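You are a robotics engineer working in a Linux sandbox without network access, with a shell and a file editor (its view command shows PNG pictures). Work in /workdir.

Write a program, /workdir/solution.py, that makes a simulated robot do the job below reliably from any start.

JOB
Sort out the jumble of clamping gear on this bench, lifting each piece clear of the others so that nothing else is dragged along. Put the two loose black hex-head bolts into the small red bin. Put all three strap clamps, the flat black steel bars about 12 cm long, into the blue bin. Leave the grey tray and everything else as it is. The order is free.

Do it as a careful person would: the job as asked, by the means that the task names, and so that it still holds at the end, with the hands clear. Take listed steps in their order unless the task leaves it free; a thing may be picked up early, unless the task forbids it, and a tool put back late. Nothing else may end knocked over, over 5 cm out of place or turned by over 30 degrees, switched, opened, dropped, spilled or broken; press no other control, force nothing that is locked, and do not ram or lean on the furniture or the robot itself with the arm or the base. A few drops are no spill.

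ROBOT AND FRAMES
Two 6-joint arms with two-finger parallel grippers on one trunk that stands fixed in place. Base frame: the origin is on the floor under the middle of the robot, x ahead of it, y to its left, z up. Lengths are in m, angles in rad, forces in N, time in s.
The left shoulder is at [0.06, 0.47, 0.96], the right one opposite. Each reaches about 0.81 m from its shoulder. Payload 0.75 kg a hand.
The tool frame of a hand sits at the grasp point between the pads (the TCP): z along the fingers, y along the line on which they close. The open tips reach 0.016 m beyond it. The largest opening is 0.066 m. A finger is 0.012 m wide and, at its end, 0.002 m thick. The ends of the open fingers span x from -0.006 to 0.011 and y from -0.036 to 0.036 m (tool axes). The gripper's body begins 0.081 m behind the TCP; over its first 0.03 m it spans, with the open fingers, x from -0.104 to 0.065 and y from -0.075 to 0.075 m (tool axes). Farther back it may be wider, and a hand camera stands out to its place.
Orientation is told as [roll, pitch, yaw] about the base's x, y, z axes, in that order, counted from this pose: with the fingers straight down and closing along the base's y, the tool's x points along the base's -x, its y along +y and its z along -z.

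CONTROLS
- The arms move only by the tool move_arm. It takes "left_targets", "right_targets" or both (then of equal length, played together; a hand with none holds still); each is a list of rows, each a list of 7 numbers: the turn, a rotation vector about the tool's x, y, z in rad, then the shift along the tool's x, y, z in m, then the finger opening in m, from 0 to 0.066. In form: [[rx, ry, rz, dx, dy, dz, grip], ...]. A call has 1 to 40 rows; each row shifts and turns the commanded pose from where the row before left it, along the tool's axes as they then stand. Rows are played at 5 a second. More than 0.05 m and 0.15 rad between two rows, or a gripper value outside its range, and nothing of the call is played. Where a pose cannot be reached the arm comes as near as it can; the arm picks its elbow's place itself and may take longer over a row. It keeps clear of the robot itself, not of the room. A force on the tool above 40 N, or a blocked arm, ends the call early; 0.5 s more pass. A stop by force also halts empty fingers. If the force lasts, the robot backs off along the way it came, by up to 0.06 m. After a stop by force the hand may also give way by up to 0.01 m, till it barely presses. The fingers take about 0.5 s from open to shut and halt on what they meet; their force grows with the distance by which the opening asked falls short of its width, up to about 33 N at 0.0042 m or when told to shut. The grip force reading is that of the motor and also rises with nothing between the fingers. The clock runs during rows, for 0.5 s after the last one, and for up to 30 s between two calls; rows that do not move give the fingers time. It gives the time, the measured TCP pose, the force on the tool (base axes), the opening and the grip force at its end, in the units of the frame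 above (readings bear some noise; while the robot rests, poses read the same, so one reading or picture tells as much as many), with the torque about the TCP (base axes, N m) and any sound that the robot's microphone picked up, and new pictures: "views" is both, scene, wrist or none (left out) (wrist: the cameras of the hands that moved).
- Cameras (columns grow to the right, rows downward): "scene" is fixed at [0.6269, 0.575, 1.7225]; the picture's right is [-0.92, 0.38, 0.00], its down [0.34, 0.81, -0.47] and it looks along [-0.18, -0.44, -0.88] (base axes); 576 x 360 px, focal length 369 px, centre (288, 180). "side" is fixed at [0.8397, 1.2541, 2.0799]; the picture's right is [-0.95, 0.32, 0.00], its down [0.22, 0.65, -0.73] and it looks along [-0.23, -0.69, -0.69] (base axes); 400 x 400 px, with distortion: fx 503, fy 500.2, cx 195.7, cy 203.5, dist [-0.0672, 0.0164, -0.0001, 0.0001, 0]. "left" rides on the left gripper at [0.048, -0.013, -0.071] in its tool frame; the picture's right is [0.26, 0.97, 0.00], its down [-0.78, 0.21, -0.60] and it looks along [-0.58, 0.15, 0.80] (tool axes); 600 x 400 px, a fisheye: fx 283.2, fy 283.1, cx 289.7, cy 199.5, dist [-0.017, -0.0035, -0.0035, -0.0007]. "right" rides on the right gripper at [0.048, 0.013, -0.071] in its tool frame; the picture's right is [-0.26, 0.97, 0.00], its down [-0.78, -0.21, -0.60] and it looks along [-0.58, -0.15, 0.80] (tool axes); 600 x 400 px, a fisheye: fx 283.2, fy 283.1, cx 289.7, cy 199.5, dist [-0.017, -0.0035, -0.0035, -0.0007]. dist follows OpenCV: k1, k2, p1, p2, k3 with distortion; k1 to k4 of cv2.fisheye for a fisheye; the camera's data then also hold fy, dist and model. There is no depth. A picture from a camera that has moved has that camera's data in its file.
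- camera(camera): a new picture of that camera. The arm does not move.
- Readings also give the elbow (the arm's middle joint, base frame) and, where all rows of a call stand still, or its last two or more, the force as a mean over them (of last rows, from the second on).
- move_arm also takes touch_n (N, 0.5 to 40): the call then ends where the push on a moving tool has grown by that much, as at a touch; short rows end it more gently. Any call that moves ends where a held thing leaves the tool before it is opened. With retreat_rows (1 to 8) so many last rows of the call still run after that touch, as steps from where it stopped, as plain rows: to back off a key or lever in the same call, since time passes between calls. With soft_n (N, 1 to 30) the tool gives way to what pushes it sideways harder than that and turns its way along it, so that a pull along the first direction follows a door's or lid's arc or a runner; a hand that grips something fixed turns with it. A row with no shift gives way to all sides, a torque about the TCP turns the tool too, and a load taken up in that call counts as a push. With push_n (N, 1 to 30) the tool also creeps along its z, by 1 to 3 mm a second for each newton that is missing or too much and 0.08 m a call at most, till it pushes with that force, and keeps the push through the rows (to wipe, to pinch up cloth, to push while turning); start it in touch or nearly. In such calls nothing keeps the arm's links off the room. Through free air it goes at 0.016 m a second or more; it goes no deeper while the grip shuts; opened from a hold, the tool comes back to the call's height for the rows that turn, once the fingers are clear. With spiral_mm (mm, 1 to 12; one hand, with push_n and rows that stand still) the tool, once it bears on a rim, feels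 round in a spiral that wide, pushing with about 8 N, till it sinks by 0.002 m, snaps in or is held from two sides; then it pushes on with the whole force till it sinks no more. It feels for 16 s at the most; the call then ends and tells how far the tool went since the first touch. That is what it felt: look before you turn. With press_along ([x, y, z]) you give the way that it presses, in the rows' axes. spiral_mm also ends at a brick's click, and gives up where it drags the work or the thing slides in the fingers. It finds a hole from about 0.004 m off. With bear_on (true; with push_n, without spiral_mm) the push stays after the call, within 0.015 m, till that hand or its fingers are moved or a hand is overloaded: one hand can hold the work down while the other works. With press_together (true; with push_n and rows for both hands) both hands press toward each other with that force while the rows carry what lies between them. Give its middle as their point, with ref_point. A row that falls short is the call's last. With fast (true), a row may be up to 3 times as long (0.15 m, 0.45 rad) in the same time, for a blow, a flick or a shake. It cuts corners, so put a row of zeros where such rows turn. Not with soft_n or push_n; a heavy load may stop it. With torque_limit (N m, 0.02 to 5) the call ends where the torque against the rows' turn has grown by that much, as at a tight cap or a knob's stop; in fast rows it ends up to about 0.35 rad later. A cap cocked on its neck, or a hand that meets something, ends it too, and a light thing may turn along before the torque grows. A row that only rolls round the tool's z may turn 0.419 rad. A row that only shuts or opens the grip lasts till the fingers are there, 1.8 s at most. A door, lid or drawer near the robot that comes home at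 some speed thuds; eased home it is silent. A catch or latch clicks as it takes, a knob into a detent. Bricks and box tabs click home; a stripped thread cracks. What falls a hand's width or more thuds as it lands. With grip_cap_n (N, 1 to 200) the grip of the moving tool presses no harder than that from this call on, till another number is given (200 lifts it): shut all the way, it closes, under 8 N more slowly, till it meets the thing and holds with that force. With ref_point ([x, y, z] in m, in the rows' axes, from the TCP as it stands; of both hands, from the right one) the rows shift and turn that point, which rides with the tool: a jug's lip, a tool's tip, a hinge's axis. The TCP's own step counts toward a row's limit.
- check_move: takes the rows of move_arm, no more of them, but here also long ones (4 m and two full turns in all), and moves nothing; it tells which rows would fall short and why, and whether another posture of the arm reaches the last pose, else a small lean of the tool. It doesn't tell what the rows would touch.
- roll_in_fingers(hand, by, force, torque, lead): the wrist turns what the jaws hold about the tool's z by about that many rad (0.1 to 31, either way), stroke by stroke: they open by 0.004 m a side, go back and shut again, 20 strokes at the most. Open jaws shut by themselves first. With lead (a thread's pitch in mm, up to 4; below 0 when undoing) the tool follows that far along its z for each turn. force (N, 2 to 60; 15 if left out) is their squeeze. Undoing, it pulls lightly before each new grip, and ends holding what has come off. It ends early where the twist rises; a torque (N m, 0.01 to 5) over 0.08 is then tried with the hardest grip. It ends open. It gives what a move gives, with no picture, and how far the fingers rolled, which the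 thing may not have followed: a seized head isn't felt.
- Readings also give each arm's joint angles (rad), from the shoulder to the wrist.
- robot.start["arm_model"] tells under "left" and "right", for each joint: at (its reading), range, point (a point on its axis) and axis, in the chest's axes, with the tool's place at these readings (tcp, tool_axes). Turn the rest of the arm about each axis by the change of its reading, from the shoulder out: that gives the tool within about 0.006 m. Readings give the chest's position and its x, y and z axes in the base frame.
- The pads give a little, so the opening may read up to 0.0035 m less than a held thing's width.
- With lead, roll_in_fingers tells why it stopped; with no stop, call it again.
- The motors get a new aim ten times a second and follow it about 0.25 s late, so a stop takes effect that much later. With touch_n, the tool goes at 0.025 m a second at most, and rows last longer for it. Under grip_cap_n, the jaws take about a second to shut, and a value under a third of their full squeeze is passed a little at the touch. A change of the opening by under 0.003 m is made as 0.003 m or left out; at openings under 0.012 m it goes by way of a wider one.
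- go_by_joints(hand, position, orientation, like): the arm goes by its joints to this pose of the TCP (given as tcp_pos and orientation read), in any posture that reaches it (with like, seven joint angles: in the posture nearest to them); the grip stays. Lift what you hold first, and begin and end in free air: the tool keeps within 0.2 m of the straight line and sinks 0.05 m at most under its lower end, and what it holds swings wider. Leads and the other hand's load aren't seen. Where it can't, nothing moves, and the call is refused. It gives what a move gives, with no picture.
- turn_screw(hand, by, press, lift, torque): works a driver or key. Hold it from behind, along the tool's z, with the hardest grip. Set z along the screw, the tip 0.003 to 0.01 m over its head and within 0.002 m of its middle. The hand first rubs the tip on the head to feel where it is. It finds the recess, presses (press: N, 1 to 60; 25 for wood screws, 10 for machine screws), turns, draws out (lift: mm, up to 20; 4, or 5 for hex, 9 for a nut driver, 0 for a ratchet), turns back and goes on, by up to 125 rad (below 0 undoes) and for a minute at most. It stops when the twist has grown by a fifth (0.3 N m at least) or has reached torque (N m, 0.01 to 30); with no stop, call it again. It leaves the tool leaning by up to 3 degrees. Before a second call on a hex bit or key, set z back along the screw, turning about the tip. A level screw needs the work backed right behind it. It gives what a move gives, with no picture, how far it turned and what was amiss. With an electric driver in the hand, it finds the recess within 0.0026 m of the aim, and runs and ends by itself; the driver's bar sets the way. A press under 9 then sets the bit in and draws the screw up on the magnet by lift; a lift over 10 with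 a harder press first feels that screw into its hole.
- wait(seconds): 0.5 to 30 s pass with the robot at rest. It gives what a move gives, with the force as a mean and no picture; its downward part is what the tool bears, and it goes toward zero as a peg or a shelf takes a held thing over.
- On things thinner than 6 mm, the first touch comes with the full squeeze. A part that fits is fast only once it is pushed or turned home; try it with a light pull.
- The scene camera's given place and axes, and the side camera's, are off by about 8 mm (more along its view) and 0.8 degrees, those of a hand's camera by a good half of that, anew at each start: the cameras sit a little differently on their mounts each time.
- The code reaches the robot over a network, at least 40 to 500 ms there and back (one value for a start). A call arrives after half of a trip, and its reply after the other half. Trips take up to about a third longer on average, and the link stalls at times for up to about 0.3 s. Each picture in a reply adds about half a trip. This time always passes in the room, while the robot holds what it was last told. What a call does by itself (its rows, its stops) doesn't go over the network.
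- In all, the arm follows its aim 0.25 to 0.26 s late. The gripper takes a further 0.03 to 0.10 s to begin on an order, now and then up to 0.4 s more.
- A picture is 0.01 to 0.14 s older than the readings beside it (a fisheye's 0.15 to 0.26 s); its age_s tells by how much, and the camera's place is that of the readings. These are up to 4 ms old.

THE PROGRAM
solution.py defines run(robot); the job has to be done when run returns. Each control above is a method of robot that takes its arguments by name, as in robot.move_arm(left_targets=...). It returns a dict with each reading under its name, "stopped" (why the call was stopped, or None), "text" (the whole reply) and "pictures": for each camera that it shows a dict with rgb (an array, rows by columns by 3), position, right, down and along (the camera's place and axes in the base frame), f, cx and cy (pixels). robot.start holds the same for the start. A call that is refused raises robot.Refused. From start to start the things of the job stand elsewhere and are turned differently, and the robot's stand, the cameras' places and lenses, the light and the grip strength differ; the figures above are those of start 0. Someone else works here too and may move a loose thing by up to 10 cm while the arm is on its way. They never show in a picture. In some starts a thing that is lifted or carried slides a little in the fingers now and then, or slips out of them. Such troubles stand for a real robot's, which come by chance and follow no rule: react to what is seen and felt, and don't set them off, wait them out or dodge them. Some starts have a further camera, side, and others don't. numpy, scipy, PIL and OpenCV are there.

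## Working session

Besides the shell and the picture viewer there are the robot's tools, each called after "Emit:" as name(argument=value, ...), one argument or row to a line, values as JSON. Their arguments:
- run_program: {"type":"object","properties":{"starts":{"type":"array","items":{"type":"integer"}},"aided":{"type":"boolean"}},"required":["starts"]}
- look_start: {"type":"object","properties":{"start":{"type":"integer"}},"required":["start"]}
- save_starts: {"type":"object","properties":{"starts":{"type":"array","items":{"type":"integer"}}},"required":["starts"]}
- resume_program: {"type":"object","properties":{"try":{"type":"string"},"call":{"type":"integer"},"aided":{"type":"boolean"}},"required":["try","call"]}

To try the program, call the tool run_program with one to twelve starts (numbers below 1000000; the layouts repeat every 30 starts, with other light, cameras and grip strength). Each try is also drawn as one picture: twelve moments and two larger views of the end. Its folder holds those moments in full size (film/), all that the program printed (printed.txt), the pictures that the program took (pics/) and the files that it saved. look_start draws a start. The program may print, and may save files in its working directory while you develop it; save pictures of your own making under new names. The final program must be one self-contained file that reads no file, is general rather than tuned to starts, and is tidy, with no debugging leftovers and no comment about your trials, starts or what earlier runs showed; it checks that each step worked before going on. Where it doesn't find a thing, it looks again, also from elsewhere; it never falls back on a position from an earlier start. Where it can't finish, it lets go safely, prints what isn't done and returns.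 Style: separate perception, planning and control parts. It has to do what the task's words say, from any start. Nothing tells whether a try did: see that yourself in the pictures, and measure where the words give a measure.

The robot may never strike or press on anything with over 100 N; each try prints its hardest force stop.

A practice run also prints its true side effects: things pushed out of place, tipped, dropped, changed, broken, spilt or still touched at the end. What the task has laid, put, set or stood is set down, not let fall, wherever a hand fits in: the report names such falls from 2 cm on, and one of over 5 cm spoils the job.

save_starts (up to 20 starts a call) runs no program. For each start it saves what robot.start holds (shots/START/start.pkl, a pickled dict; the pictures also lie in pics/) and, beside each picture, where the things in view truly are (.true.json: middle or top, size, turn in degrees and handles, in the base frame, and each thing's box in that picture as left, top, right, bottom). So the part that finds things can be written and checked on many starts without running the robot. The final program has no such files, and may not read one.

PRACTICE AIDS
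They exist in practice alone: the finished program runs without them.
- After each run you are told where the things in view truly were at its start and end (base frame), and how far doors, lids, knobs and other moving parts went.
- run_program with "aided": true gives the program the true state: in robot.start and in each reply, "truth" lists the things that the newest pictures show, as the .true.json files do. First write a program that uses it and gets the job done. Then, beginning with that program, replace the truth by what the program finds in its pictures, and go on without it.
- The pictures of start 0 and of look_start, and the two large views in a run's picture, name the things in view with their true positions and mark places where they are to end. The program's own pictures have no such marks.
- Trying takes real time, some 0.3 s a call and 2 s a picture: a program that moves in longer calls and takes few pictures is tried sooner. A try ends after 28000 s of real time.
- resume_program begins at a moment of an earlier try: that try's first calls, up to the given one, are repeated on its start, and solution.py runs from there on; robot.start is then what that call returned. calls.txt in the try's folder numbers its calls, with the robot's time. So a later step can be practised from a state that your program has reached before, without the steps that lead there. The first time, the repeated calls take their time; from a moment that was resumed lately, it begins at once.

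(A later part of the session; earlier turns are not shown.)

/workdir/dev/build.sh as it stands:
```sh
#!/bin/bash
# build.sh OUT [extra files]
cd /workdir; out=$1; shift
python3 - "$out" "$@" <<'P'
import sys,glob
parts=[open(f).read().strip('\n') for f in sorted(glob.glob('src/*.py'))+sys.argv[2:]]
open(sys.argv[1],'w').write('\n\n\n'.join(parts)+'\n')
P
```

Emit:
run_program(
  starts=[8,38,18,4],
  aided=true,
)

```text
start 8: the program ran to its end; ended at 354 s after 138 calls; force stops 0; side effects: none; picture: runs/018_start8/film.png
truly, at the start (base frame, m): long hex bolt middle [0.475, -0.135, 0.791], turned -120.0 degrees; reject bin middle [0.46, -0.416, 0.806], turned 176.0 degrees; long hex bolt middle [0.538, -0.13, 0.791], turned -70.0 degrees; strap clamp middle [0.524, 0.047, 0.799], turned 180.0 degrees; parts bin middle [0.707, 0.224, 0.812], turned 80.0 degrees; strap clamp middle [0.475, -0.026, 0.799], turned -90.0 degrees; strap clamp middle [0.538, -0.026, 0.799], turned -90.0 degrees; first bench front tapping arm lower bar middle [0.393, -0.05, 1.335], turned to -0.0 degrees (shut 9.0, open -56.0); report tray middle [0.505, -0.06, 0.793], turned -90.0 degrees; empty tap holder middle [0.09, 0.098, 1.273], turned 180.0 degrees; first bench front tapping arm gas spring rod middle [0.554, -0.066, 1.283], turned to -0.0 degrees (shut -80.0, open 80.0); first bench front tapping arm elbow middle [0.609, -0.155, 1.24], turned to -0.0 degrees (shut -64.0, open 236.0); empty tap holder middle [0.495, 0.34, 0.813], turned 180.0 degrees; first bench front tapping arm chuck middle [0.09, 0.098, 1.31], turned to -0.0 degrees (shut 0.0, open 360.0); first bench front tapping arm gas spring middle [0.463, -0.021, 1.385], slid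 to -0.0 (shut -0.12, open 0.12); first bench front tapping arm upper bar middle [0.396, -0.051, 1.431], turned to -0.0 degrees (shut -61.0, open 14.0)
truly, at the end (base frame, m): long hex bolt middle [0.46, -0.397, 0.792], turned -22.0 degrees; reject bin middle [0.46, -0.416, 0.806], turned 176.0 degrees; long hex bolt middle [0.456, -0.433, 0.792], turned 175.0 degrees; strap clamp middle [0.679, 0.191, 0.799], turned 160.0 degrees; parts bin middle [0.707, 0.224, 0.812], turned 80.0 degrees; strap clamp middle [0.715, 0.258, 0.799], turned 12.0 degrees; strap clamp middle [0.706, 0.224, 0.799], turned -1.0 degrees; empty tap holder middle [0.495, 0.34, 0.813], turned 180.0 degrees; setting block middle [0.725, -0.39, 0.802], turned -132.0 degrees; shop rag middle [0.717, -0.259, 0.789], its own corners [[0.756, -0.19, 0.787], [0.67, -0.243, 0.777], [0.745, -0.331, 0.777], [0.661, -0.248, 0.777]], 40% lying open; first bench rear tapping arm housing middle [0.72, -0.62, 1.095], turned to 0.0 degrees (shut -110.0, open 110.0); first bench right drawer middle [0.55, -0.266, 0.602], slid to 0.0 (shut 0.0, open 0.38); report tray middle [0.507, -0.06, 0.793], turned -90.0 degrees; first bench front tapping arm elbow middle [0.609, -0.155, 1.24], turned to -0.0 degrees (shut -64.0, open 236.0); adjustable wrench middle [0.837, -0.227, 0.784], turned -140.0 degrees; first bench rear tapping arm power switch middle [0.817, -0.5, 1.19], turned to 0.0 degrees (shut 0.0, open 90.0)
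truly, parts that move: first bench front tapping arm lower bar turns from 9 (shut) to -56 (open) degrees: -0 at the start, -0 to -0 on the way, -0 at the end; first bench front tapping arm gas spring rod turns from -80 (shut) to 80 (open) degrees: -0 at the start, -0 to -0 on the way, -0 at the end; first bench front tapping arm elbow turns from -64 (shut) to 236 (open) degrees: -0 at the start, -0 to -0 on the way, -0 at the end; first bench front tapping arm chuck turns from 0 (shut) to 360 (open) degrees: -0 at the start, -0 to -0 on the way, -0 at the end; first bench front tapping arm gas spring slides from -120 (shut) to 120 (open) mm: -0 at the start, -0 to -0 on the way, -0 at the end; first bench front tapping arm upper bar turns from -61 (shut) to 14 (open) degrees: -0 at the start, -0 to -0 on the way, -0 at the end; first bench right drawer slides from 0 (shut) to 380 (open) mm: 0 at the start, 0 to 0 on the way, 0 at the end; first bench left drawer slides from 0 (shut) to 380 (open) mm: 0 at the start, 0 to 0 on the way, 0 at the end

start 38: the program ran to its end; ended at 419 s after 161 calls; force stops 0; side effects: none; picture: runs/018_start38/film.png
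truly, at the start (base frame, m): long hex bolt middle [0.475, -0.135, 0.791], turned -120.0 degrees; reject bin middle [0.46, -0.416, 0.806], turned 176.0 degrees; long hex bolt middle [0.538, -0.13, 0.791], turned -70.0 degrees; strap clamp middle [0.524, 0.047, 0.799], turned 180.0 degrees; parts bin middle [0.707, 0.224, 0.812], turned 80.0 degrees; strap clamp middle [0.475, -0.026, 0.799], turned -90.0 degrees; strap clamp middle [0.538, -0.026, 0.799], turned -90.0 degrees; first bench front tapping arm lower bar middle [0.393, -0.05, 1.335], turned to -0.0 degrees (shut 9.0, open -56.0); empty tap holder middle [0.09, 0.099, 1.273], turned -180.0 degrees; empty tap holder middle [0.495, 0.34, 0.813], turned 180.0 degrees; first bench front tapping arm chuck middle [0.09, 0.099, 1.31], turned to -0.0 degrees (shut 0.0, open 360.0); first bench front tapping arm gas spring rod middle [0.554, -0.066, 1.283], turned to -0.0 degrees (shut -80.0, open 80.0); report tray middle [0.505, -0.06, 0.793], turned -90.0 degrees; first bench front tapping arm gas spring middle [0.463, -0.021, 1.385], slid to -0.0 (shut -0.12, open 0.12); first bench front tapping arm upper bar middle [0.397, -0.051, 1.431], turned to -0.0 degrees (shut -61.0, open 14.0); first bench front tapping arm elbow middle [0.609, -0.155, 1.24], turned to -0.0 degrees (shut -64.0, open 236.0)
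truly, at the end (base frame, m): long hex bolt middle [0.463, -0.396, 0.792], turned -3.0 degrees; reject bin middle [0.461, -0.416, 0.806], turned 176.0 degrees; long hex bolt middle [0.46, -0.433, 0.792], turned 177.0 degrees; strap clamp middle [0.678, 0.191, 0.799], turned 172.0 degrees; parts bin middle [0.707, 0.224, 0.812], turned 80.0 degrees; strap clamp middle [0.687, 0.266, 0.799], turned 0.0 degrees; strap clamp middle [0.711, 0.225, 0.799], turned -10.0 degrees; empty tap holder middle [0.495, 0.34, 0.813], turned 180.0 degrees; setting block middle [0.725, -0.39, 0.802], turned -132.0 degrees; shop rag middle [0.717, -0.259, 0.789], its own corners [[0.756, -0.19, 0.787], [0.67, -0.242, 0.777], [0.745, -0.33, 0.777], [0.661, -0.247, 0.777]], 40% lying open; first bench rear tapping arm housing middle [0.72, -0.62, 1.095], turned to 0.0 degrees (shut -110.0, open 110.0); first bench right drawer middle [0.55, -0.266, 0.602], slid to 0.0 (shut 0.0, open 0.38); report tray middle [0.507, -0.06, 0.793], turned -90.0 degrees; first bench front tapping arm elbow middle [0.609, -0.155, 1.24], turned to -0.0 degrees (shut -64.0, open 236.0); first bench left drawer middle [0.55, 0.166, 0.602], slid to 0.0 (shut 0.0, open 0.38); adjustable wrench middle [0.837, -0.227, 0.784], turned -140.0 degrees
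truly, parts that move: first bench front tapping arm lower bar turns from 9 (shut) to -56 (open) degrees: -0 at the start, -0 to -0 on the way, -0 at the end; first bench front tapping arm chuck turns from 0 (shut) to 360 (open) degrees: -0 at the start, -0 to -0 on the way, -0 at the end; first bench front tapping arm gas spring rod turns from -80 (shut) to 80 (open) degrees: -0 at the start, -0 to -0 on the way, -0 at the end; first bench front tapping arm gas spring slides from -120 (shut) to 120 (open) mm: -0 at the start, -0 to -0 on the way, -0 at the end; first bench front tapping arm upper bar turns from -61 (shut) to 14 (open) degrees: -0 at the start, -0 to -0 on the way, -0 at the end; first bench front tapping arm elbow turns from -64 (shut) to 236 (open) degrees: -0 at the start, -0 to -0 on the way, -0 at the end; first bench right drawer slides from 0 (shut) to 380 (open) mm: 0 at the start, 0 to 0 on the way, 0 at the end; first bench rear tapping arm housing turns from -110 (shut) to 110 (open) degrees: 0 at the start, 0 to 0 on the way, 0 at the end
Setback: the strap clamp slipped out
Setback: the strap clamp slipped out

start 18: the program ran to its end; ended at 374 s after 143 calls; force stops 0; side effects: none; picture: runs/018_start18/film.png
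truly, at the start (base frame, m): long hex bolt middle [0.475, -0.135, 0.791], turned -120.0 degrees; reject bin middle [0.506, -0.372, 0.806], turned 137.0 degrees; long hex bolt middle [0.538, -0.13, 0.791], turned -70.0 degrees; strap clamp middle [0.524, 0.047, 0.799], turned 180.0 degrees; parts bin middle [0.704, 0.229, 0.812], turned 138.0 degrees; strap clamp middle [0.475, -0.026, 0.799], turned -90.0 degrees; strap clamp middle [0.538, -0.026, 0.799], turned -90.0 degrees; empty tap holder middle [0.09, 0.099, 1.273], turned -180.0 degrees; first bench front tapping arm chuck middle [0.09, 0.099, 1.31], turned to -0.0 degrees (shut 0.0, open 360.0); first bench front tapping arm lower bar middle [0.393, -0.05, 1.335], turned to -0.0 degrees (shut 9.0, open -56.0); report tray middle [0.505, -0.06, 0.793], turned -90.0 degrees; first bench front tapping arm gas spring rod middle [0.554, -0.066, 1.283], turned to -0.0 degrees (shut -80.0, open 80.0); first bench front tapping arm elbow middle [0.609, -0.155, 1.24], turned to -0.0 degrees (shut -64.0, open 236.0); first bench front tapping arm gas spring middle [0.463, -0.021, 1.385], slid to -0.0 (shut -0.12, open 0.12); first bench front tapping arm upper bar middle [0.397, -0.051, 1.431], turned to -0.0 degrees (shut -61.0, open 14.0); empty tap holder middle [0.495, 0.34, 0.813], turned 180.0 degrees
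truly, at the end (base frame, m): long hex bolt middle [0.491, -0.389, 0.792], turned -44.0 degrees; reject bin middle [0.502, -0.374, 0.806], turned 137.0 degrees; long hex bolt middle [0.52, -0.363, 0.792], turned -42.0 degrees; strap clamp middle [0.748, 0.274, 0.799], turned 147.0 degrees; parts bin middle [0.704, 0.229, 0.812], turned 138.0 degrees; strap clamp middle [0.673, 0.181, 0.799], turned -51.0 degrees; strap clamp middle [0.701, 0.214, 0.799], turned -42.0 degrees; empty tap holder middle [0.495, 0.34, 0.813], turned 180.0 degrees; setting block middle [0.725, -0.39, 0.802], turned -132.0 degrees; shop rag middle [0.717, -0.259, 0.789], its own corners [[0.756, -0.19, 0.787], [0.67, -0.242, 0.777], [0.745, -0.33, 0.777], [0.661, -0.247, 0.777]], 40% lying open; first bench rear tapping arm housing middle [0.72, -0.62, 1.095], turned to 0.0 degrees (shut -110.0, open 110.0); first bench right drawer middle [0.55, -0.266, 0.602], slid to 0.0 (shut 0.0, open 0.38); report tray middle [0.509, -0.06, 0.793], turned -89.0 degrees; first bench front tapping arm elbow middle [0.609, -0.155, 1.24], turned to -0.0 degrees (shut -64.0, open 236.0); first bench left drawer middle [0.55, 0.166, 0.602], slid to 0.0 (shut 0.0, open 0.38); adjustable wrench middle [0.837, -0.227, 0.784], turned -140.0 degrees
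truly, parts that move: first bench front tapping arm chuck turns from 0 (shut) to 360 (open) degrees: -0 at the start, -0 to -0 on the way, -0 at the end; first bench front tapping arm lower bar turns from 9 (shut) to -56 (open) degrees: -0 at the start, -0 to -0 on the way, -0 at the end; first bench front tapping arm gas spring rod turns from -80 (shut) to 80 (open) degrees: -0 at the start, -0 to -0 on the way, -0 at the end; first bench front tapping arm elbow turns from -64 (shut) to 236 (open) degrees: -0 at the start, -0 to -0 on the way, -0 at the end; first bench front tapping arm gas spring slides from -120 (shut) to 120 (open) mm: -0 at the start, -0 to -0 on the way, -0 at the end; first bench front tapping arm upper bar turns from -61 (shut) to 14 (open) degrees: -0 at the start, -0 to -0 on the way, -0 at the end; first bench rear tapping arm housing turns from -110 (shut) to 110 (open) degrees: 0 at the start, 0 to 0 on the way, 0 at the end; first bench right drawer slides from 0 (shut) to 380 (open) mm: 0 at the start, 0 to 0 on the way, 0 at the end

start 4: the program ran to its end; ended at 401 s after 146 calls; force stops 0; side effects: none; picture: runs/018_start4/film.png
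truly, at the start (base frame, m): long hex bolt middle [0.425, -0.085, 0.791], turned -120.0 degrees; reject bin middle [0.527, -0.289, 0.806], turned 105.0 degrees; long hex bolt middle [0.488, -0.08, 0.791], turned -70.0 degrees; strap clamp middle [0.474, 0.097, 0.799], turned 180.0 degrees; parts bin middle [0.651, 0.289, 0.812], turned 84.0 degrees; strap clamp middle [0.425, 0.024, 0.799], turned -90.0 degrees; strap clamp middle [0.488, 0.024, 0.799], turned -90.0 degrees; empty tap holder middle [0.04, 0.149, 1.273], turned -180.0 degrees; first bench front tapping arm lower bar middle [0.343, 0.0, 1.335], turned to -0.0 degrees (shut 9.0, open -56.0); first bench front tapping arm chuck middle [0.04, 0.149, 1.31], turned to -0.0 degrees (shut 0.0, open 360.0); first bench front tapping arm gas spring rod middle [0.504, -0.016, 1.283], turned to -0.0 degrees (shut -80.0, open 80.0); first bench front tapping arm gas spring middle [0.413, 0.029, 1.385], slid to -0.0 (shut -0.12, open 0.12); first bench front tapping arm elbow middle [0.559, -0.105, 1.24], turned to -0.0 degrees (shut -64.0, open 236.0); first bench front tapping arm upper bar middle [0.347, -0.001, 1.431], turned to -0.0 degrees (shut -61.0, open 14.0); report tray middle [0.455, -0.01, 0.793], turned -90.0 degrees; empty tap holder middle [0.445, 0.39, 0.813], turned 180.0 degrees
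truly, at the end (base frame, m): long hex bolt middle [0.552, -0.282, 0.792], turned -84.0 degrees; reject bin middle [0.527, -0.289, 0.806], turned 105.0 degrees; long hex bolt middle [0.505, -0.293, 0.792], turned -85.0 degrees; strap clamp middle [0.676, 0.285, 0.799], turned 96.0 degrees; parts bin middle [0.651, 0.289, 0.812], turned 84.0 degrees; strap clamp middle [0.59, 0.294, 0.799], turned -76.0 degrees; strap clamp middle [0.63, 0.292, 0.799], turned -76.0 degrees; empty tap holder middle [0.445, 0.39, 0.813], turned 180.0 degrees; setting block middle [0.675, -0.34, 0.802], turned -132.0 degrees; first bench rear tapping arm housing middle [0.67, -0.57, 1.095], turned to 0.0 degrees (shut -110.0, open 110.0); shop rag middle [0.667, -0.209, 0.789], its own corners [[0.706, -0.14, 0.787], [0.62, -0.192, 0.777], [0.695, -0.28, 0.777], [0.611, -0.197, 0.777]], 40% lying open; first bench right drawer middle [0.5, -0.216, 0.602], slid to 0.0 (shut 0.0, open 0.38); first bench front tapping arm housing middle [0.707, 0.145, 1.095], turned to 0.0 degrees (shut -110.0, open 110.0); first bench left drawer middle [0.5, 0.216, 0.602], slid to 0.0 (shut 0.0, open 0.38); first bench rear tapping arm power switch middle [0.768, -0.449, 1.19], turned to 0.0 degrees (shut 0.0, open 90.0); adjustable wrench middle [0.787, -0.177, 0.784], turned -140.0 degrees
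truly, parts that move: first bench front tapping arm lower bar turns from 9 (shut) to -56 (open) degrees: -0 at the start, -0 to -0 on the way, -0 at the end; first bench front tapping arm chuck turns from 0 (shut) to 360 (open) degrees: -0 at the start, -0 to -0 on the way, -0 at the end; first bench front tapping arm gas spring rod turns from -80 (shut) to 80 (open) degrees: -0 at the start, -0 to -0 on the way, -0 at the end; first bench front tapping arm gas spring slides from -120 (shut) to 120 (open) mm: -0 at the start, -0 to -0 on the way, -0 at the end; first bench front tapping arm elbow turns from -64 (shut) to 236 (open) degrees: -0 at the start, -0 to -0 on the way, -0 at the end; first bench front tapping arm upper bar turns from -61 (shut) to 14 (open) degrees: -0 at the start, -0 to -0 on the way, -0 at the end; first bench rear tapping arm housing turns from -110 (shut) to 110 (open) degrees: 0 at the start, 0 to 0 on the way, 0 at the end; first bench front tapping arm housing turns from -110 (shut) to 110 (open) degrees: 0 at the start, 0 to 0 on the way, 0 at the end
Setback: the strap clamp slipped out
```

View /workdir/runs/018_start38/film.png

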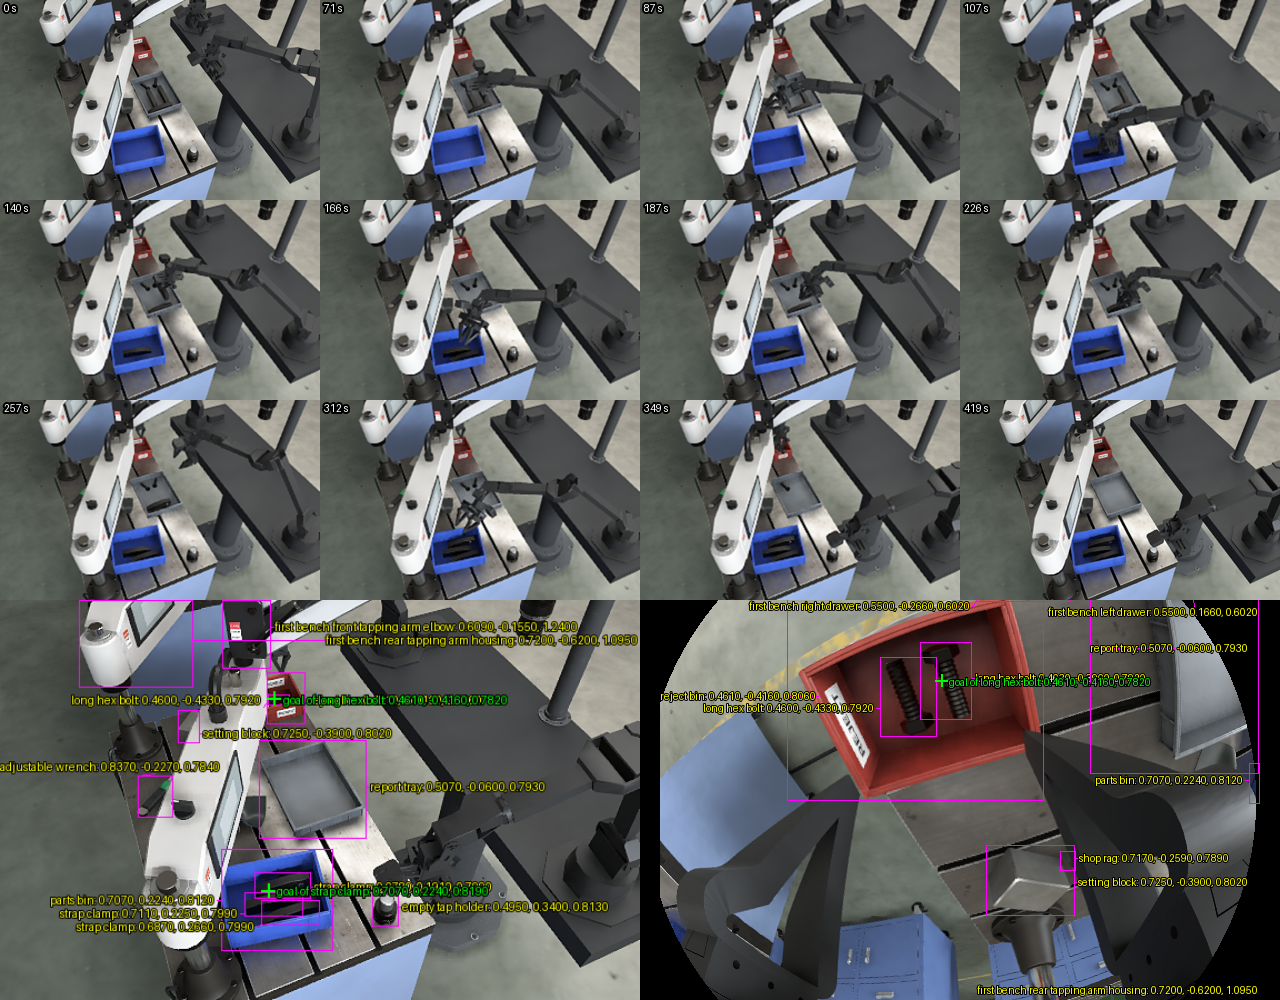

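```bash
cd /workdir; grep -v '^    [lr] c' runs/018_start38/out.txt | grep -v '^  look' | cut -c1-170; dev/build.sh solution.py; tail -5 solution.py
```

```text
FIXTURES ['[ 589 -185  776] -119', '[505 -55 776] 90', '[706 228 776] -9', '[ 460 -409  776] 86'] 43s
FACE [507 -64 776]
FACE [507 -64 776]
      cand 2 0.65 [539 -23 796] 90; 0.64 [476 -23 796] 90; 0.64 [539 -23 796] 88; 0.64 [522  53 796] 0
      cand 2 0.79 [ 537 -118  790] -70; 0.79 [ 538 -118  790] -71; 0.71 [ 480 -125  790] -118; 0.67 [ 537 -118  790] -65
PLACE b4 [ 537 -118  790] -70
      cand 2 0.65 [538 -23 796] 90; 0.64 [476 -23 796] 90; 0.62 [522  53 797] 1; 0.58 [522  54 797] 2
      cand 2 0.72 [ 480 -124  790] -118; 0.70 [ 481 -124  790] -120; 0.62 [ 478 -123  790] -113; 0.57 [ 480 -125  790] -126
PLACE b3 [ 480 -124  790] -118
      cand 2 0.65 [476 -23 796] 90; 0.65 [538 -23 796] 90; 0.64 [539 -23 796] 88; 0.63 [522  52 797] 0
PLACE s2 [476 -23 796] 90
      cand 2 0.68 [522  52 797] 0; 0.64 [538 -23 796] 89; 0.62 [539 -23 796] 88; 0.61 [522  54 796] 2
PLACE s1 [522  52 797] 0
      cand 2 0.80 [538 -23 796] 90; 0.78 [539 -23 796] 88; 0.77 [538 -23 796] 91; 0.75 [538 -23 796] 87
PLACE s0 [538 -23 796] 90
TAKE s0 [538 -22 796] 90 cost 3.3 [44 21  0] lean [-0.51  0.24]
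LOSE s0
DELIVER blue bin
      carry 9.9 to [671 198 807] 161 z[ 0.16 -0.05  0.99]
      carry 8.4 to [739 224 805] 170
      carry 7.7 to [708 230 800] 171
      carry 3.5 to [708 230 802] 170
PLACE s0 [710 230 796] 170
TAKE s2 [476 -25 797] 90 cost 1.0 [44 21  0] lean [-0.31  0.24]
LOSE s2
DELIVER blue bin
      carry 7.2 to [689 270 807] -179 z[-0.15  0.04  0.99]
      carry 5.8 to [688 269 805] -179
      carry 3.6 to [687 270 802] -178
PLACE s2 [693 268 796] -179
TAKE s1 [522  53 797] 0 cost 3.7 [32  7 17] lean [ 0.52 -0.  ]
LOSE s1
  STOP 60 the strap clamp slipped out [-0.88  1.09  0.8   0.53  0.97  1.95] dq [  0   0 -33 -20  45  34]
SETBACK the strap clamp slipped out
FACE [507 -63 776]
FACE [507 -63 776]
      cand 2 0.77 [523  50 797] 0; 0.73 [523  49 797] 0; 0.66 [523  51 797] 1; 0.64 [528  50 797] -178
PLACE s1 [523  50 797] 0
TAKE s1 [523  49 797] 0 cost 3.5 [32 10 17] lean [ 0.52 -0.  ]
LOSE s1
PLACE s1 [528  30 796] 0
TAKE s1 [528  30 796] 0 cost 1.0 [41 21  0] lean [0.42 0.12]
LOSE s1
  STOP 87 the strap clamp slipped out [-0.85  1.18  0.5   0.28  1.2   2.13] dq [ -11    0 -189  -43  271   84]
SETBACK the strap clamp slipped out
FACE [507 -64 776]
FACE [507 -64 776]
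      cand 2 0.79 [519  27 797] 0; 0.77 [519  26 796] -1; 0.65 [519  29 797] 2; 0.63 [514  26 797] 0
PLACE s1 [519  27 797] 0
TAKE s1 [519  26 797] 0 cost 0.9 [41 21  0] lean [0.42 0.12]
LOSE s1
DELIVER blue bin
      carry 3.5 to [670 197 801] -19
      carry 3.5 to [671 196 803] -9
      carry 2.4 to [670 196 802] -9
PLACE s1 [674 194 796] -9
TAKE b3 [ 480 -124  790] -119 cost 2.0 [27 14  0] lean [0.29 0.2 ]
LOSE b3
DELIVER red bin
      carry 3.6 to [ 455 -386  791] -4
      carry 2.2 to [ 455 -386  791] -4
      carry 0.7 to [ 455 -386  791] -3
PLACE b3 [ 458 -386  790] -3
TAKE b4 [ 537 -117  790] -69 cost 2.1 [27 14  0] lean [ 0.24 -0.2 ]
LOSE b4
DELIVER red bin
      carry 4.2 to [ 466 -431  791] 176
      carry 2.2 to [ 467 -431  791] 176
      carry 0.8 to [ 466 -431  791] 176
PLACE b4 [ 467 -430  790] 175
END 798s real 113s cpu
            print(f"Not done: a {piece.name} is not seen in the {self.targets[piece].name}.")


def run(robot):
    Job(robot).run()
```

Emit:
run_program(
  starts=[70,72,73],
)

```text
start 70: the program ran to its end; ended at 321 s after 134 calls; force stops 0; side effects: none; picture: runs/019_start70/film.png
truly, at the start (base frame, m): long hex bolt middle [0.375, -0.085, 0.791], turned -120.0 degrees; reject bin middle [0.461, -0.315, 0.806], turned 91.0 degrees; long hex bolt middle [0.438, -0.08, 0.791], turned -70.0 degrees; strap clamp middle [0.424, 0.097, 0.799], turned 180.0 degrees; parts bin middle [0.569, 0.294, 0.812], turned -131.0 degrees; strap clamp middle [0.375, 0.024, 0.799], turned -90.0 degrees; strap clamp middle [0.438, 0.024, 0.799], turned -90.0 degrees; first bench front tapping arm lower bar middle [0.293, 0.0, 1.335], turned to -0.0 degrees (shut 9.0, open -56.0); first bench front tapping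 arm gas spring rod middle [0.454, -0.016, 1.283], turned to -0.0 degrees (shut -80.0, open 80.0); first bench front tapping arm elbow middle [0.509, -0.105, 1.24], turned to -0.0 degrees (shut -64.0, open 236.0); first bench front tapping arm gas spring middle [0.363, 0.029, 1.385], slid to -0.0 (shut -0.12, open 0.12); report tray middle [0.405, -0.01, 0.793], turned -90.0 degrees; empty tap holder middle [-0.01, 0.149, 1.273], turned 180.0 degrees; first bench front tapping arm chuck middle [-0.01, 0.149, 1.31], turned to -0.0 degrees (shut 0.0, open 360.0); first bench front tapping arm upper bar middle [0.297, -0.001, 1.431], turned to -0.0 degrees (shut -61.0, open 14.0); first bench front tapping arm housing middle [0.657, 0.145, 1.095], turned to 0.0 degrees (shut -110.0, open 110.0)
truly, at the end (base frame, m): long hex bolt middle [0.487, -0.311, 0.791], turned -88.0 degrees; reject bin middle [0.461, -0.315, 0.806], turned 92.0 degrees; long hex bolt middle [0.44, -0.313, 0.792], turned -86.0 degrees; strap clamp middle [0.622, 0.252, 0.799], turned -141.0 degrees; parts bin middle [0.569, 0.294, 0.812], turned -131.0 degrees; strap clamp middle [0.517, 0.337, 0.799], turned -121.0 degrees; strap clamp middle [0.559, 0.305, 0.799], turned -110.0 degrees; empty tap holder middle [0.395, 0.39, 0.813], turned 180.0 degrees; setting block middle [0.625, -0.34, 0.802], turned -132.0 degrees; first bench rear tapping arm housing middle [0.62, -0.57, 1.095], turned to 0.0 degrees (shut -110.0, open 110.0); shop rag middle [0.617, -0.209, 0.789], its own corners [[0.656, -0.14, 0.787], [0.57, -0.193, 0.777], [0.645, -0.281, 0.777], [0.561, -0.198, 0.777]], 40% lying open; first bench rear tapping arm power switch middle [0.717, -0.45, 1.19], turned to 0.0 degrees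 (shut 0.0, open 90.0); first bench front tapping arm housing middle [0.657, 0.145, 1.095], turned to 0.0 degrees (shut -110.0, open 110.0); adjustable wrench middle [0.737, -0.177, 0.784], turned -140.0 degrees; first bench right drawer middle [0.45, -0.216, 0.602], slid to 0.0 (shut 0.0, open 0.38); first bench front tapping arm power switch middle [0.733, 0.28, 1.19], turned to 0.0 degrees (shut 0.0, open 90.0)
truly, parts that move: first bench front tapping arm lower bar turns from 9 (shut) to -56 (open) degrees: -0 at the start, -0 to -0 on the way, -0 at the end; first bench front tapping arm gas spring rod turns from -80 (shut) to 80 (open) degrees: -0 at the start, -0 to -0 on the way, -0 at the end; first bench front tapping arm elbow turns from -64 (shut) to 236 (open) degrees: -0 at the start, -0 to -0 on the way, -0 at the end; first bench front tapping arm gas spring slides from -120 (shut) to 120 (open) mm: -0 at the start, -0 to -0 on the way, -0 at the end; first bench front tapping arm chuck turns from 0 (shut) to 360 (open) degrees: -0 at the start, -0 to -0 on the way, -0 at the end; first bench front tapping arm upper bar turns from -61 (shut) to 14 (open) degrees: -0 at the start, -0 to -0 on the way, -0 at the end; first bench front tapping arm housing turns from -110 (shut) to 110 (open) degrees: 0 at the start, 0 to 0 on the way, 0 at the end; first bench rear tapping arm housing turns from -110 (shut) to 110 (open) degrees: 0 at the start, 0 to 0 on the way, 0 at the end

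start 72: the program ran to its end; ended at 353 s after 137 calls; force stops 0; side effects: none; picture: runs/019_start72/film.png
truly, at the start (base frame, m): long hex bolt middle [0.375, -0.085, 0.791], turned -120.0 degrees; reject bin middle [0.369, -0.279, 0.806], turned 152.0 degrees; long hex bolt middle [0.438, -0.08, 0.791], turned -70.0 degrees; strap clamp middle [0.424, 0.097, 0.799], turned 180.0 degrees; parts bin middle [0.566, 0.303, 0.812], turned -157.0 degrees; strap clamp middle [0.375, 0.024, 0.799], turned -90.0 degrees; strap clamp middle [0.438, 0.024, 0.799], turned -90.0 degrees; first bench front tapping arm elbow middle [0.509, -0.105, 1.24], turned to -0.0 degrees (shut -64.0, open 236.0); report tray middle [0.405, -0.01, 0.793], turned -90.0 degrees; first bench front tapping arm lower bar middle [0.293, 0.0, 1.335], turned to -0.0 degrees (shut 9.0, open -56.0); first bench front tapping arm gas spring rod middle [0.454, -0.016, 1.283], turned to -0.0 degrees (shut -80.0, open 80.0); empty tap holder middle [-0.01, 0.149, 1.273], turned 180.0 degrees; first bench front tapping arm gas spring middle [0.363, 0.029, 1.385], slid to -0.0 (shut -0.12, open 0.12); first bench front tapping arm chuck middle [-0.01, 0.149, 1.31], turned to -0.0 degrees (shut 0.0, open 360.0); first bench front tapping arm upper bar middle [0.297, -0.001, 1.431], turned to -0.0 degrees (shut -61.0, open 14.0); shop rag middle [0.617, -0.001, 0.787], its own corners [[0.665, 0.032, 0.777], [0.585, -0.011, 0.777], [0.52, -0.04, 0.777], [0.692, -0.05, 0.777]], 49% lying open
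truly, at the end (base frame, m): long hex bolt middle [0.379, -0.262, 0.792], turned -29.0 degrees; reject bin middle [0.368, -0.282, 0.806], turned 151.0 degrees; long hex bolt middle [0.357, -0.301, 0.792], turned -37.0 degrees; strap clamp middle [0.544, 0.358, 0.799], turned 15.0 degrees; parts bin middle [0.566, 0.303, 0.812], turned -157.0 degrees; strap clamp middle [0.539, 0.262, 0.799], turned -66.0 degrees; strap clamp middle [0.581, 0.277, 0.799], turned -75.0 degrees; empty tap holder middle [0.395, 0.39, 0.813], turned 180.0 degrees; setting block middle [0.625, -0.34, 0.802], turned -132.0 degrees; first bench rear tapping arm housing middle [0.62, -0.57, 1.095], turned to 0.0 degrees (shut -110.0, open 110.0); shop rag middle [0.617, -0.209, 0.789], its own corners [[0.656, -0.14, 0.787], [0.57, -0.193, 0.777], [0.645, -0.281, 0.777], [0.561, -0.198, 0.777]], 40% lying open; first bench front tapping arm housing middle [0.657, 0.145, 1.095], turned to 0.0 degrees (shut -110.0, open 110.0); first bench rear tapping arm power switch middle [0.717, -0.45, 1.19], turned to 0.0 degrees (shut 0.0, open 90.0); adjustable wrench middle [0.737, -0.177, 0.784], turned -140.0 degrees; first bench front tapping arm power switch middle [0.733, 0.28, 1.19], turned to 0.0 degrees (shut 0.0, open 90.0); report tray middle [0.407, -0.009, 0.793], turned -89.0 degrees
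truly, parts that move: first bench front tapping arm elbow turns from -64 (shut) to 236 (open) degrees: -0 at the start, -0 to -0 on the way, -0 at the end; first bench front tapping arm lower bar turns from 9 (shut) to -56 (open) degrees: -0 at the start, -0 to -0 on the way, -0 at the end; first bench front tapping arm gas spring rod turns from -80 (shut) to 80 (open) degrees: -0 at the start, -0 to -0 on the way, -0 at the end; first bench front tapping arm gas spring slides from -120 (shut) to 120 (open) mm: -0 at the start, -0 to -0 on the way, -0 at the end; first bench front tapping arm chuck turns from 0 (shut) to 360 (open) degrees: -0 at the start, -0 to -0 on the way, -0 at the end; first bench front tapping arm upper bar turns from -61 (shut) to 14 (open) degrees: -0 at the start, -0 to -0 on the way, -0 at the end; first bench rear tapping arm housing turns from -110 (shut) to 110 (open) degrees: 0 at the start, 0 to 0 on the way, 0 at the end; first bench rear tapping arm power switch turns from 0 (shut) to 90 (open) degrees: 0 at the start, 0 to 0 on the way, 0 at the end

start 73: the program ran to its end; ended at 375 s after 136 calls; force stops 0; side effects: none; picture: runs/019_start73/film.png
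truly, at the start (base frame, m): long hex bolt middle [0.375, -0.085, 0.791], turned -120.0 degrees; reject bin middle [0.441, -0.372, 0.806], turned -88.0 degrees; long hex bolt middle [0.438, -0.08, 0.791], turned -70.0 degrees; strap clamp middle [0.424, 0.097, 0.799], turned 180.0 degrees; parts bin middle [0.602, 0.278, 0.812], turned -53.0 degrees; strap clamp middle [0.375, 0.024, 0.799], turned -90.0 degrees; strap clamp middle [0.438, 0.024, 0.799], turned -90.0 degrees; first bench front tapping arm lower bar middle [0.293, 0.0, 1.335], turned to -0.0 degrees (shut 9.0, open -56.0); first bench front tapping arm elbow middle [0.509, -0.105, 1.24], turned to -0.0 degrees (shut -64.0, open 236.0); first bench front tapping arm gas spring rod middle [0.454, -0.016, 1.283], turned to -0.0 degrees (shut -80.0, open 80.0); report tray middle [0.405, -0.01, 0.793], turned -90.0 degrees; first bench front tapping arm gas spring middle [0.363, 0.029, 1.385], slid to -0.0 (shut -0.12, open 0.12); empty tap holder middle [-0.01, 0.149, 1.273], turned -180.0 degrees; first bench front tapping arm chuck middle [-0.01, 0.149, 1.31], turned to -0.0 degrees (shut 0.0, open 360.0); first bench front tapping arm upper bar middle [0.297, -0.001, 1.431], turned to -0.0 degrees (shut -61.0, open 14.0); shop rag middle [0.617, -0.209, 0.789], its own corners [[0.656, -0.14, 0.787], [0.57, -0.192, 0.777], [0.645, -0.28, 0.777], [0.561, -0.197, 0.777]], 40% lying open
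truly, at the end (base frame, m): long hex bolt middle [0.468, -0.369, 0.792], turned -88.0 degrees; reject bin middle [0.441, -0.372, 0.806], turned -88.0 degrees; long hex bolt middle [0.42, -0.371, 0.792], turned -77.0 degrees; strap clamp middle [0.556, 0.241, 0.799], turned -62.0 degrees; parts bin middle [0.601, 0.277, 0.812], turned -53.0 degrees; strap clamp middle [0.587, 0.267, 0.799], turned -69.0 degrees; strap clamp middle [0.621, 0.291, 0.799], turned -71.0 degrees; empty tap holder middle [0.395, 0.39, 0.813], turned 180.0 degrees; setting block middle [0.625, -0.34, 0.802], turned -132.0 degrees; first bench rear tapping arm housing middle [0.62, -0.57, 1.095], turned to 0.0 degrees (shut -110.0, open 110.0); shop rag middle [0.617, -0.209, 0.789], its own corners [[0.656, -0.14, 0.787], [0.57, -0.192, 0.777], [0.645, -0.28, 0.777], [0.561, -0.197, 0.777]], 40% lying open; first bench rear tapping arm power switch middle [0.718, -0.449, 1.19], turned to 0.0 degrees (shut 0.0, open 90.0); first bench front tapping arm housing middle [0.657, 0.145, 1.095], turned to 0.0 degrees (shut -110.0, open 110.0); adjustable wrench middle [0.737, -0.177, 0.784], turned -140.0 degrees; first bench right drawer middle [0.45, -0.216, 0.602], slid to 0.0 (shut 0.0, open 0.38); first bench left drawer middle [0.45, 0.216, 0.602], slid to 0.0 (shut 0.0, open 0.38)
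truly, parts that move: first bench front tapping arm lower bar turns from 9 (shut) to -56 (open) degrees: -0 at the start, -0 to -0 on the way, -0 at the end; first bench front tapping arm elbow turns from -64 (shut) to 236 (open) degrees: -0 at the start, -0 to -0 on the way, -0 at the end; first bench front tapping arm gas spring rod turns from -80 (shut) to 80 (open) degrees: -0 at the start, -0 to -0 on the way, -0 at the end; first bench front tapping arm gas spring slides from -120 (shut) to 120 (open) mm: -0 at the start, -0 to -0 on the way, -0 at the end; first bench front tapping arm chuck turns from 0 (shut) to 360 (open) degrees: -0 at the start, -0 to -0 on the way, -0 at the end; first bench front tapping arm upper bar turns from -61 (shut) to 14 (open) degrees: -0 at the start, -0 to -0 on the way, -0 at the end; first bench rear tapping arm housing turns from -110 (shut) to 110 (open) degrees: 0 at the start, 0 to 0 on the way, 0 at the end; first bench rear tapping arm power switch turns from 0 (shut) to 90 (open) degrees: 0 at the start, 0 to 0 on the way, 0 at the end
```

```bash
cd /workdir; cp solution.py dev/safe_019.py; awk 'length>100{c[FILENAME]++} END{for(f in c) print f, c[f]}' src/*.py | sort; awk 'length>110' src/*.py | wc -l; wc solution.py; cat runs/019_start7*/printed.txt; ls runs/019_start70; head -20 runs/019_start70/calls.txt | cut -c1-200; cat dev/ed.py
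```

```text
src/20_models.py 3
src/30_view.py 2
src/35_search.py 13
src/40_estimate.py 1
src/50_scene.py 9
src/60_arm.py 8
src/65_plan.py 28
src/70_control.py 2
src/80_worker.py 9
src/90_job.py 7
14
  2084  12082 104974 solution.py
calls.txt
film
film.png
pics
printed.txt
solution.py
1 30.8 s move_arm
2 33.8 s move_arm
3 33.9 s camera
4 40.0 s move_arm
5 40.1 s camera
6 78.7 s move_arm
7 83.1 s move_arm
8 83.2 s camera
9 85.4 s move_arm
10 85.5 s camera
11 87.9 s move_arm
12 89.2 s move_arm
13 91.6 s move_arm
14 91.7 s camera
15 95.8 s move_arm
16 95.9 s camera
17 99.9 s move_arm
18 100.0 s camera
19 103.5 s move_arm
20 105.0 s move_arm
def sub(f,a,b):
    f='/workdir/src/'+f if '/' not in f else f
    s=open(f).read(); assert s.count(a)==1,(f,a,s.count(a)); open(f,'w').write(s.replace(a,b))
def between(f,a,b,new):
    f='/workdir/src/'+f if '/' not in f else f
    s=open(f).read(); i=s.index(a); j=len(s) if b is None else s.index(b,i); open(f,'w').write(s[:i]+new+s[j:])
```

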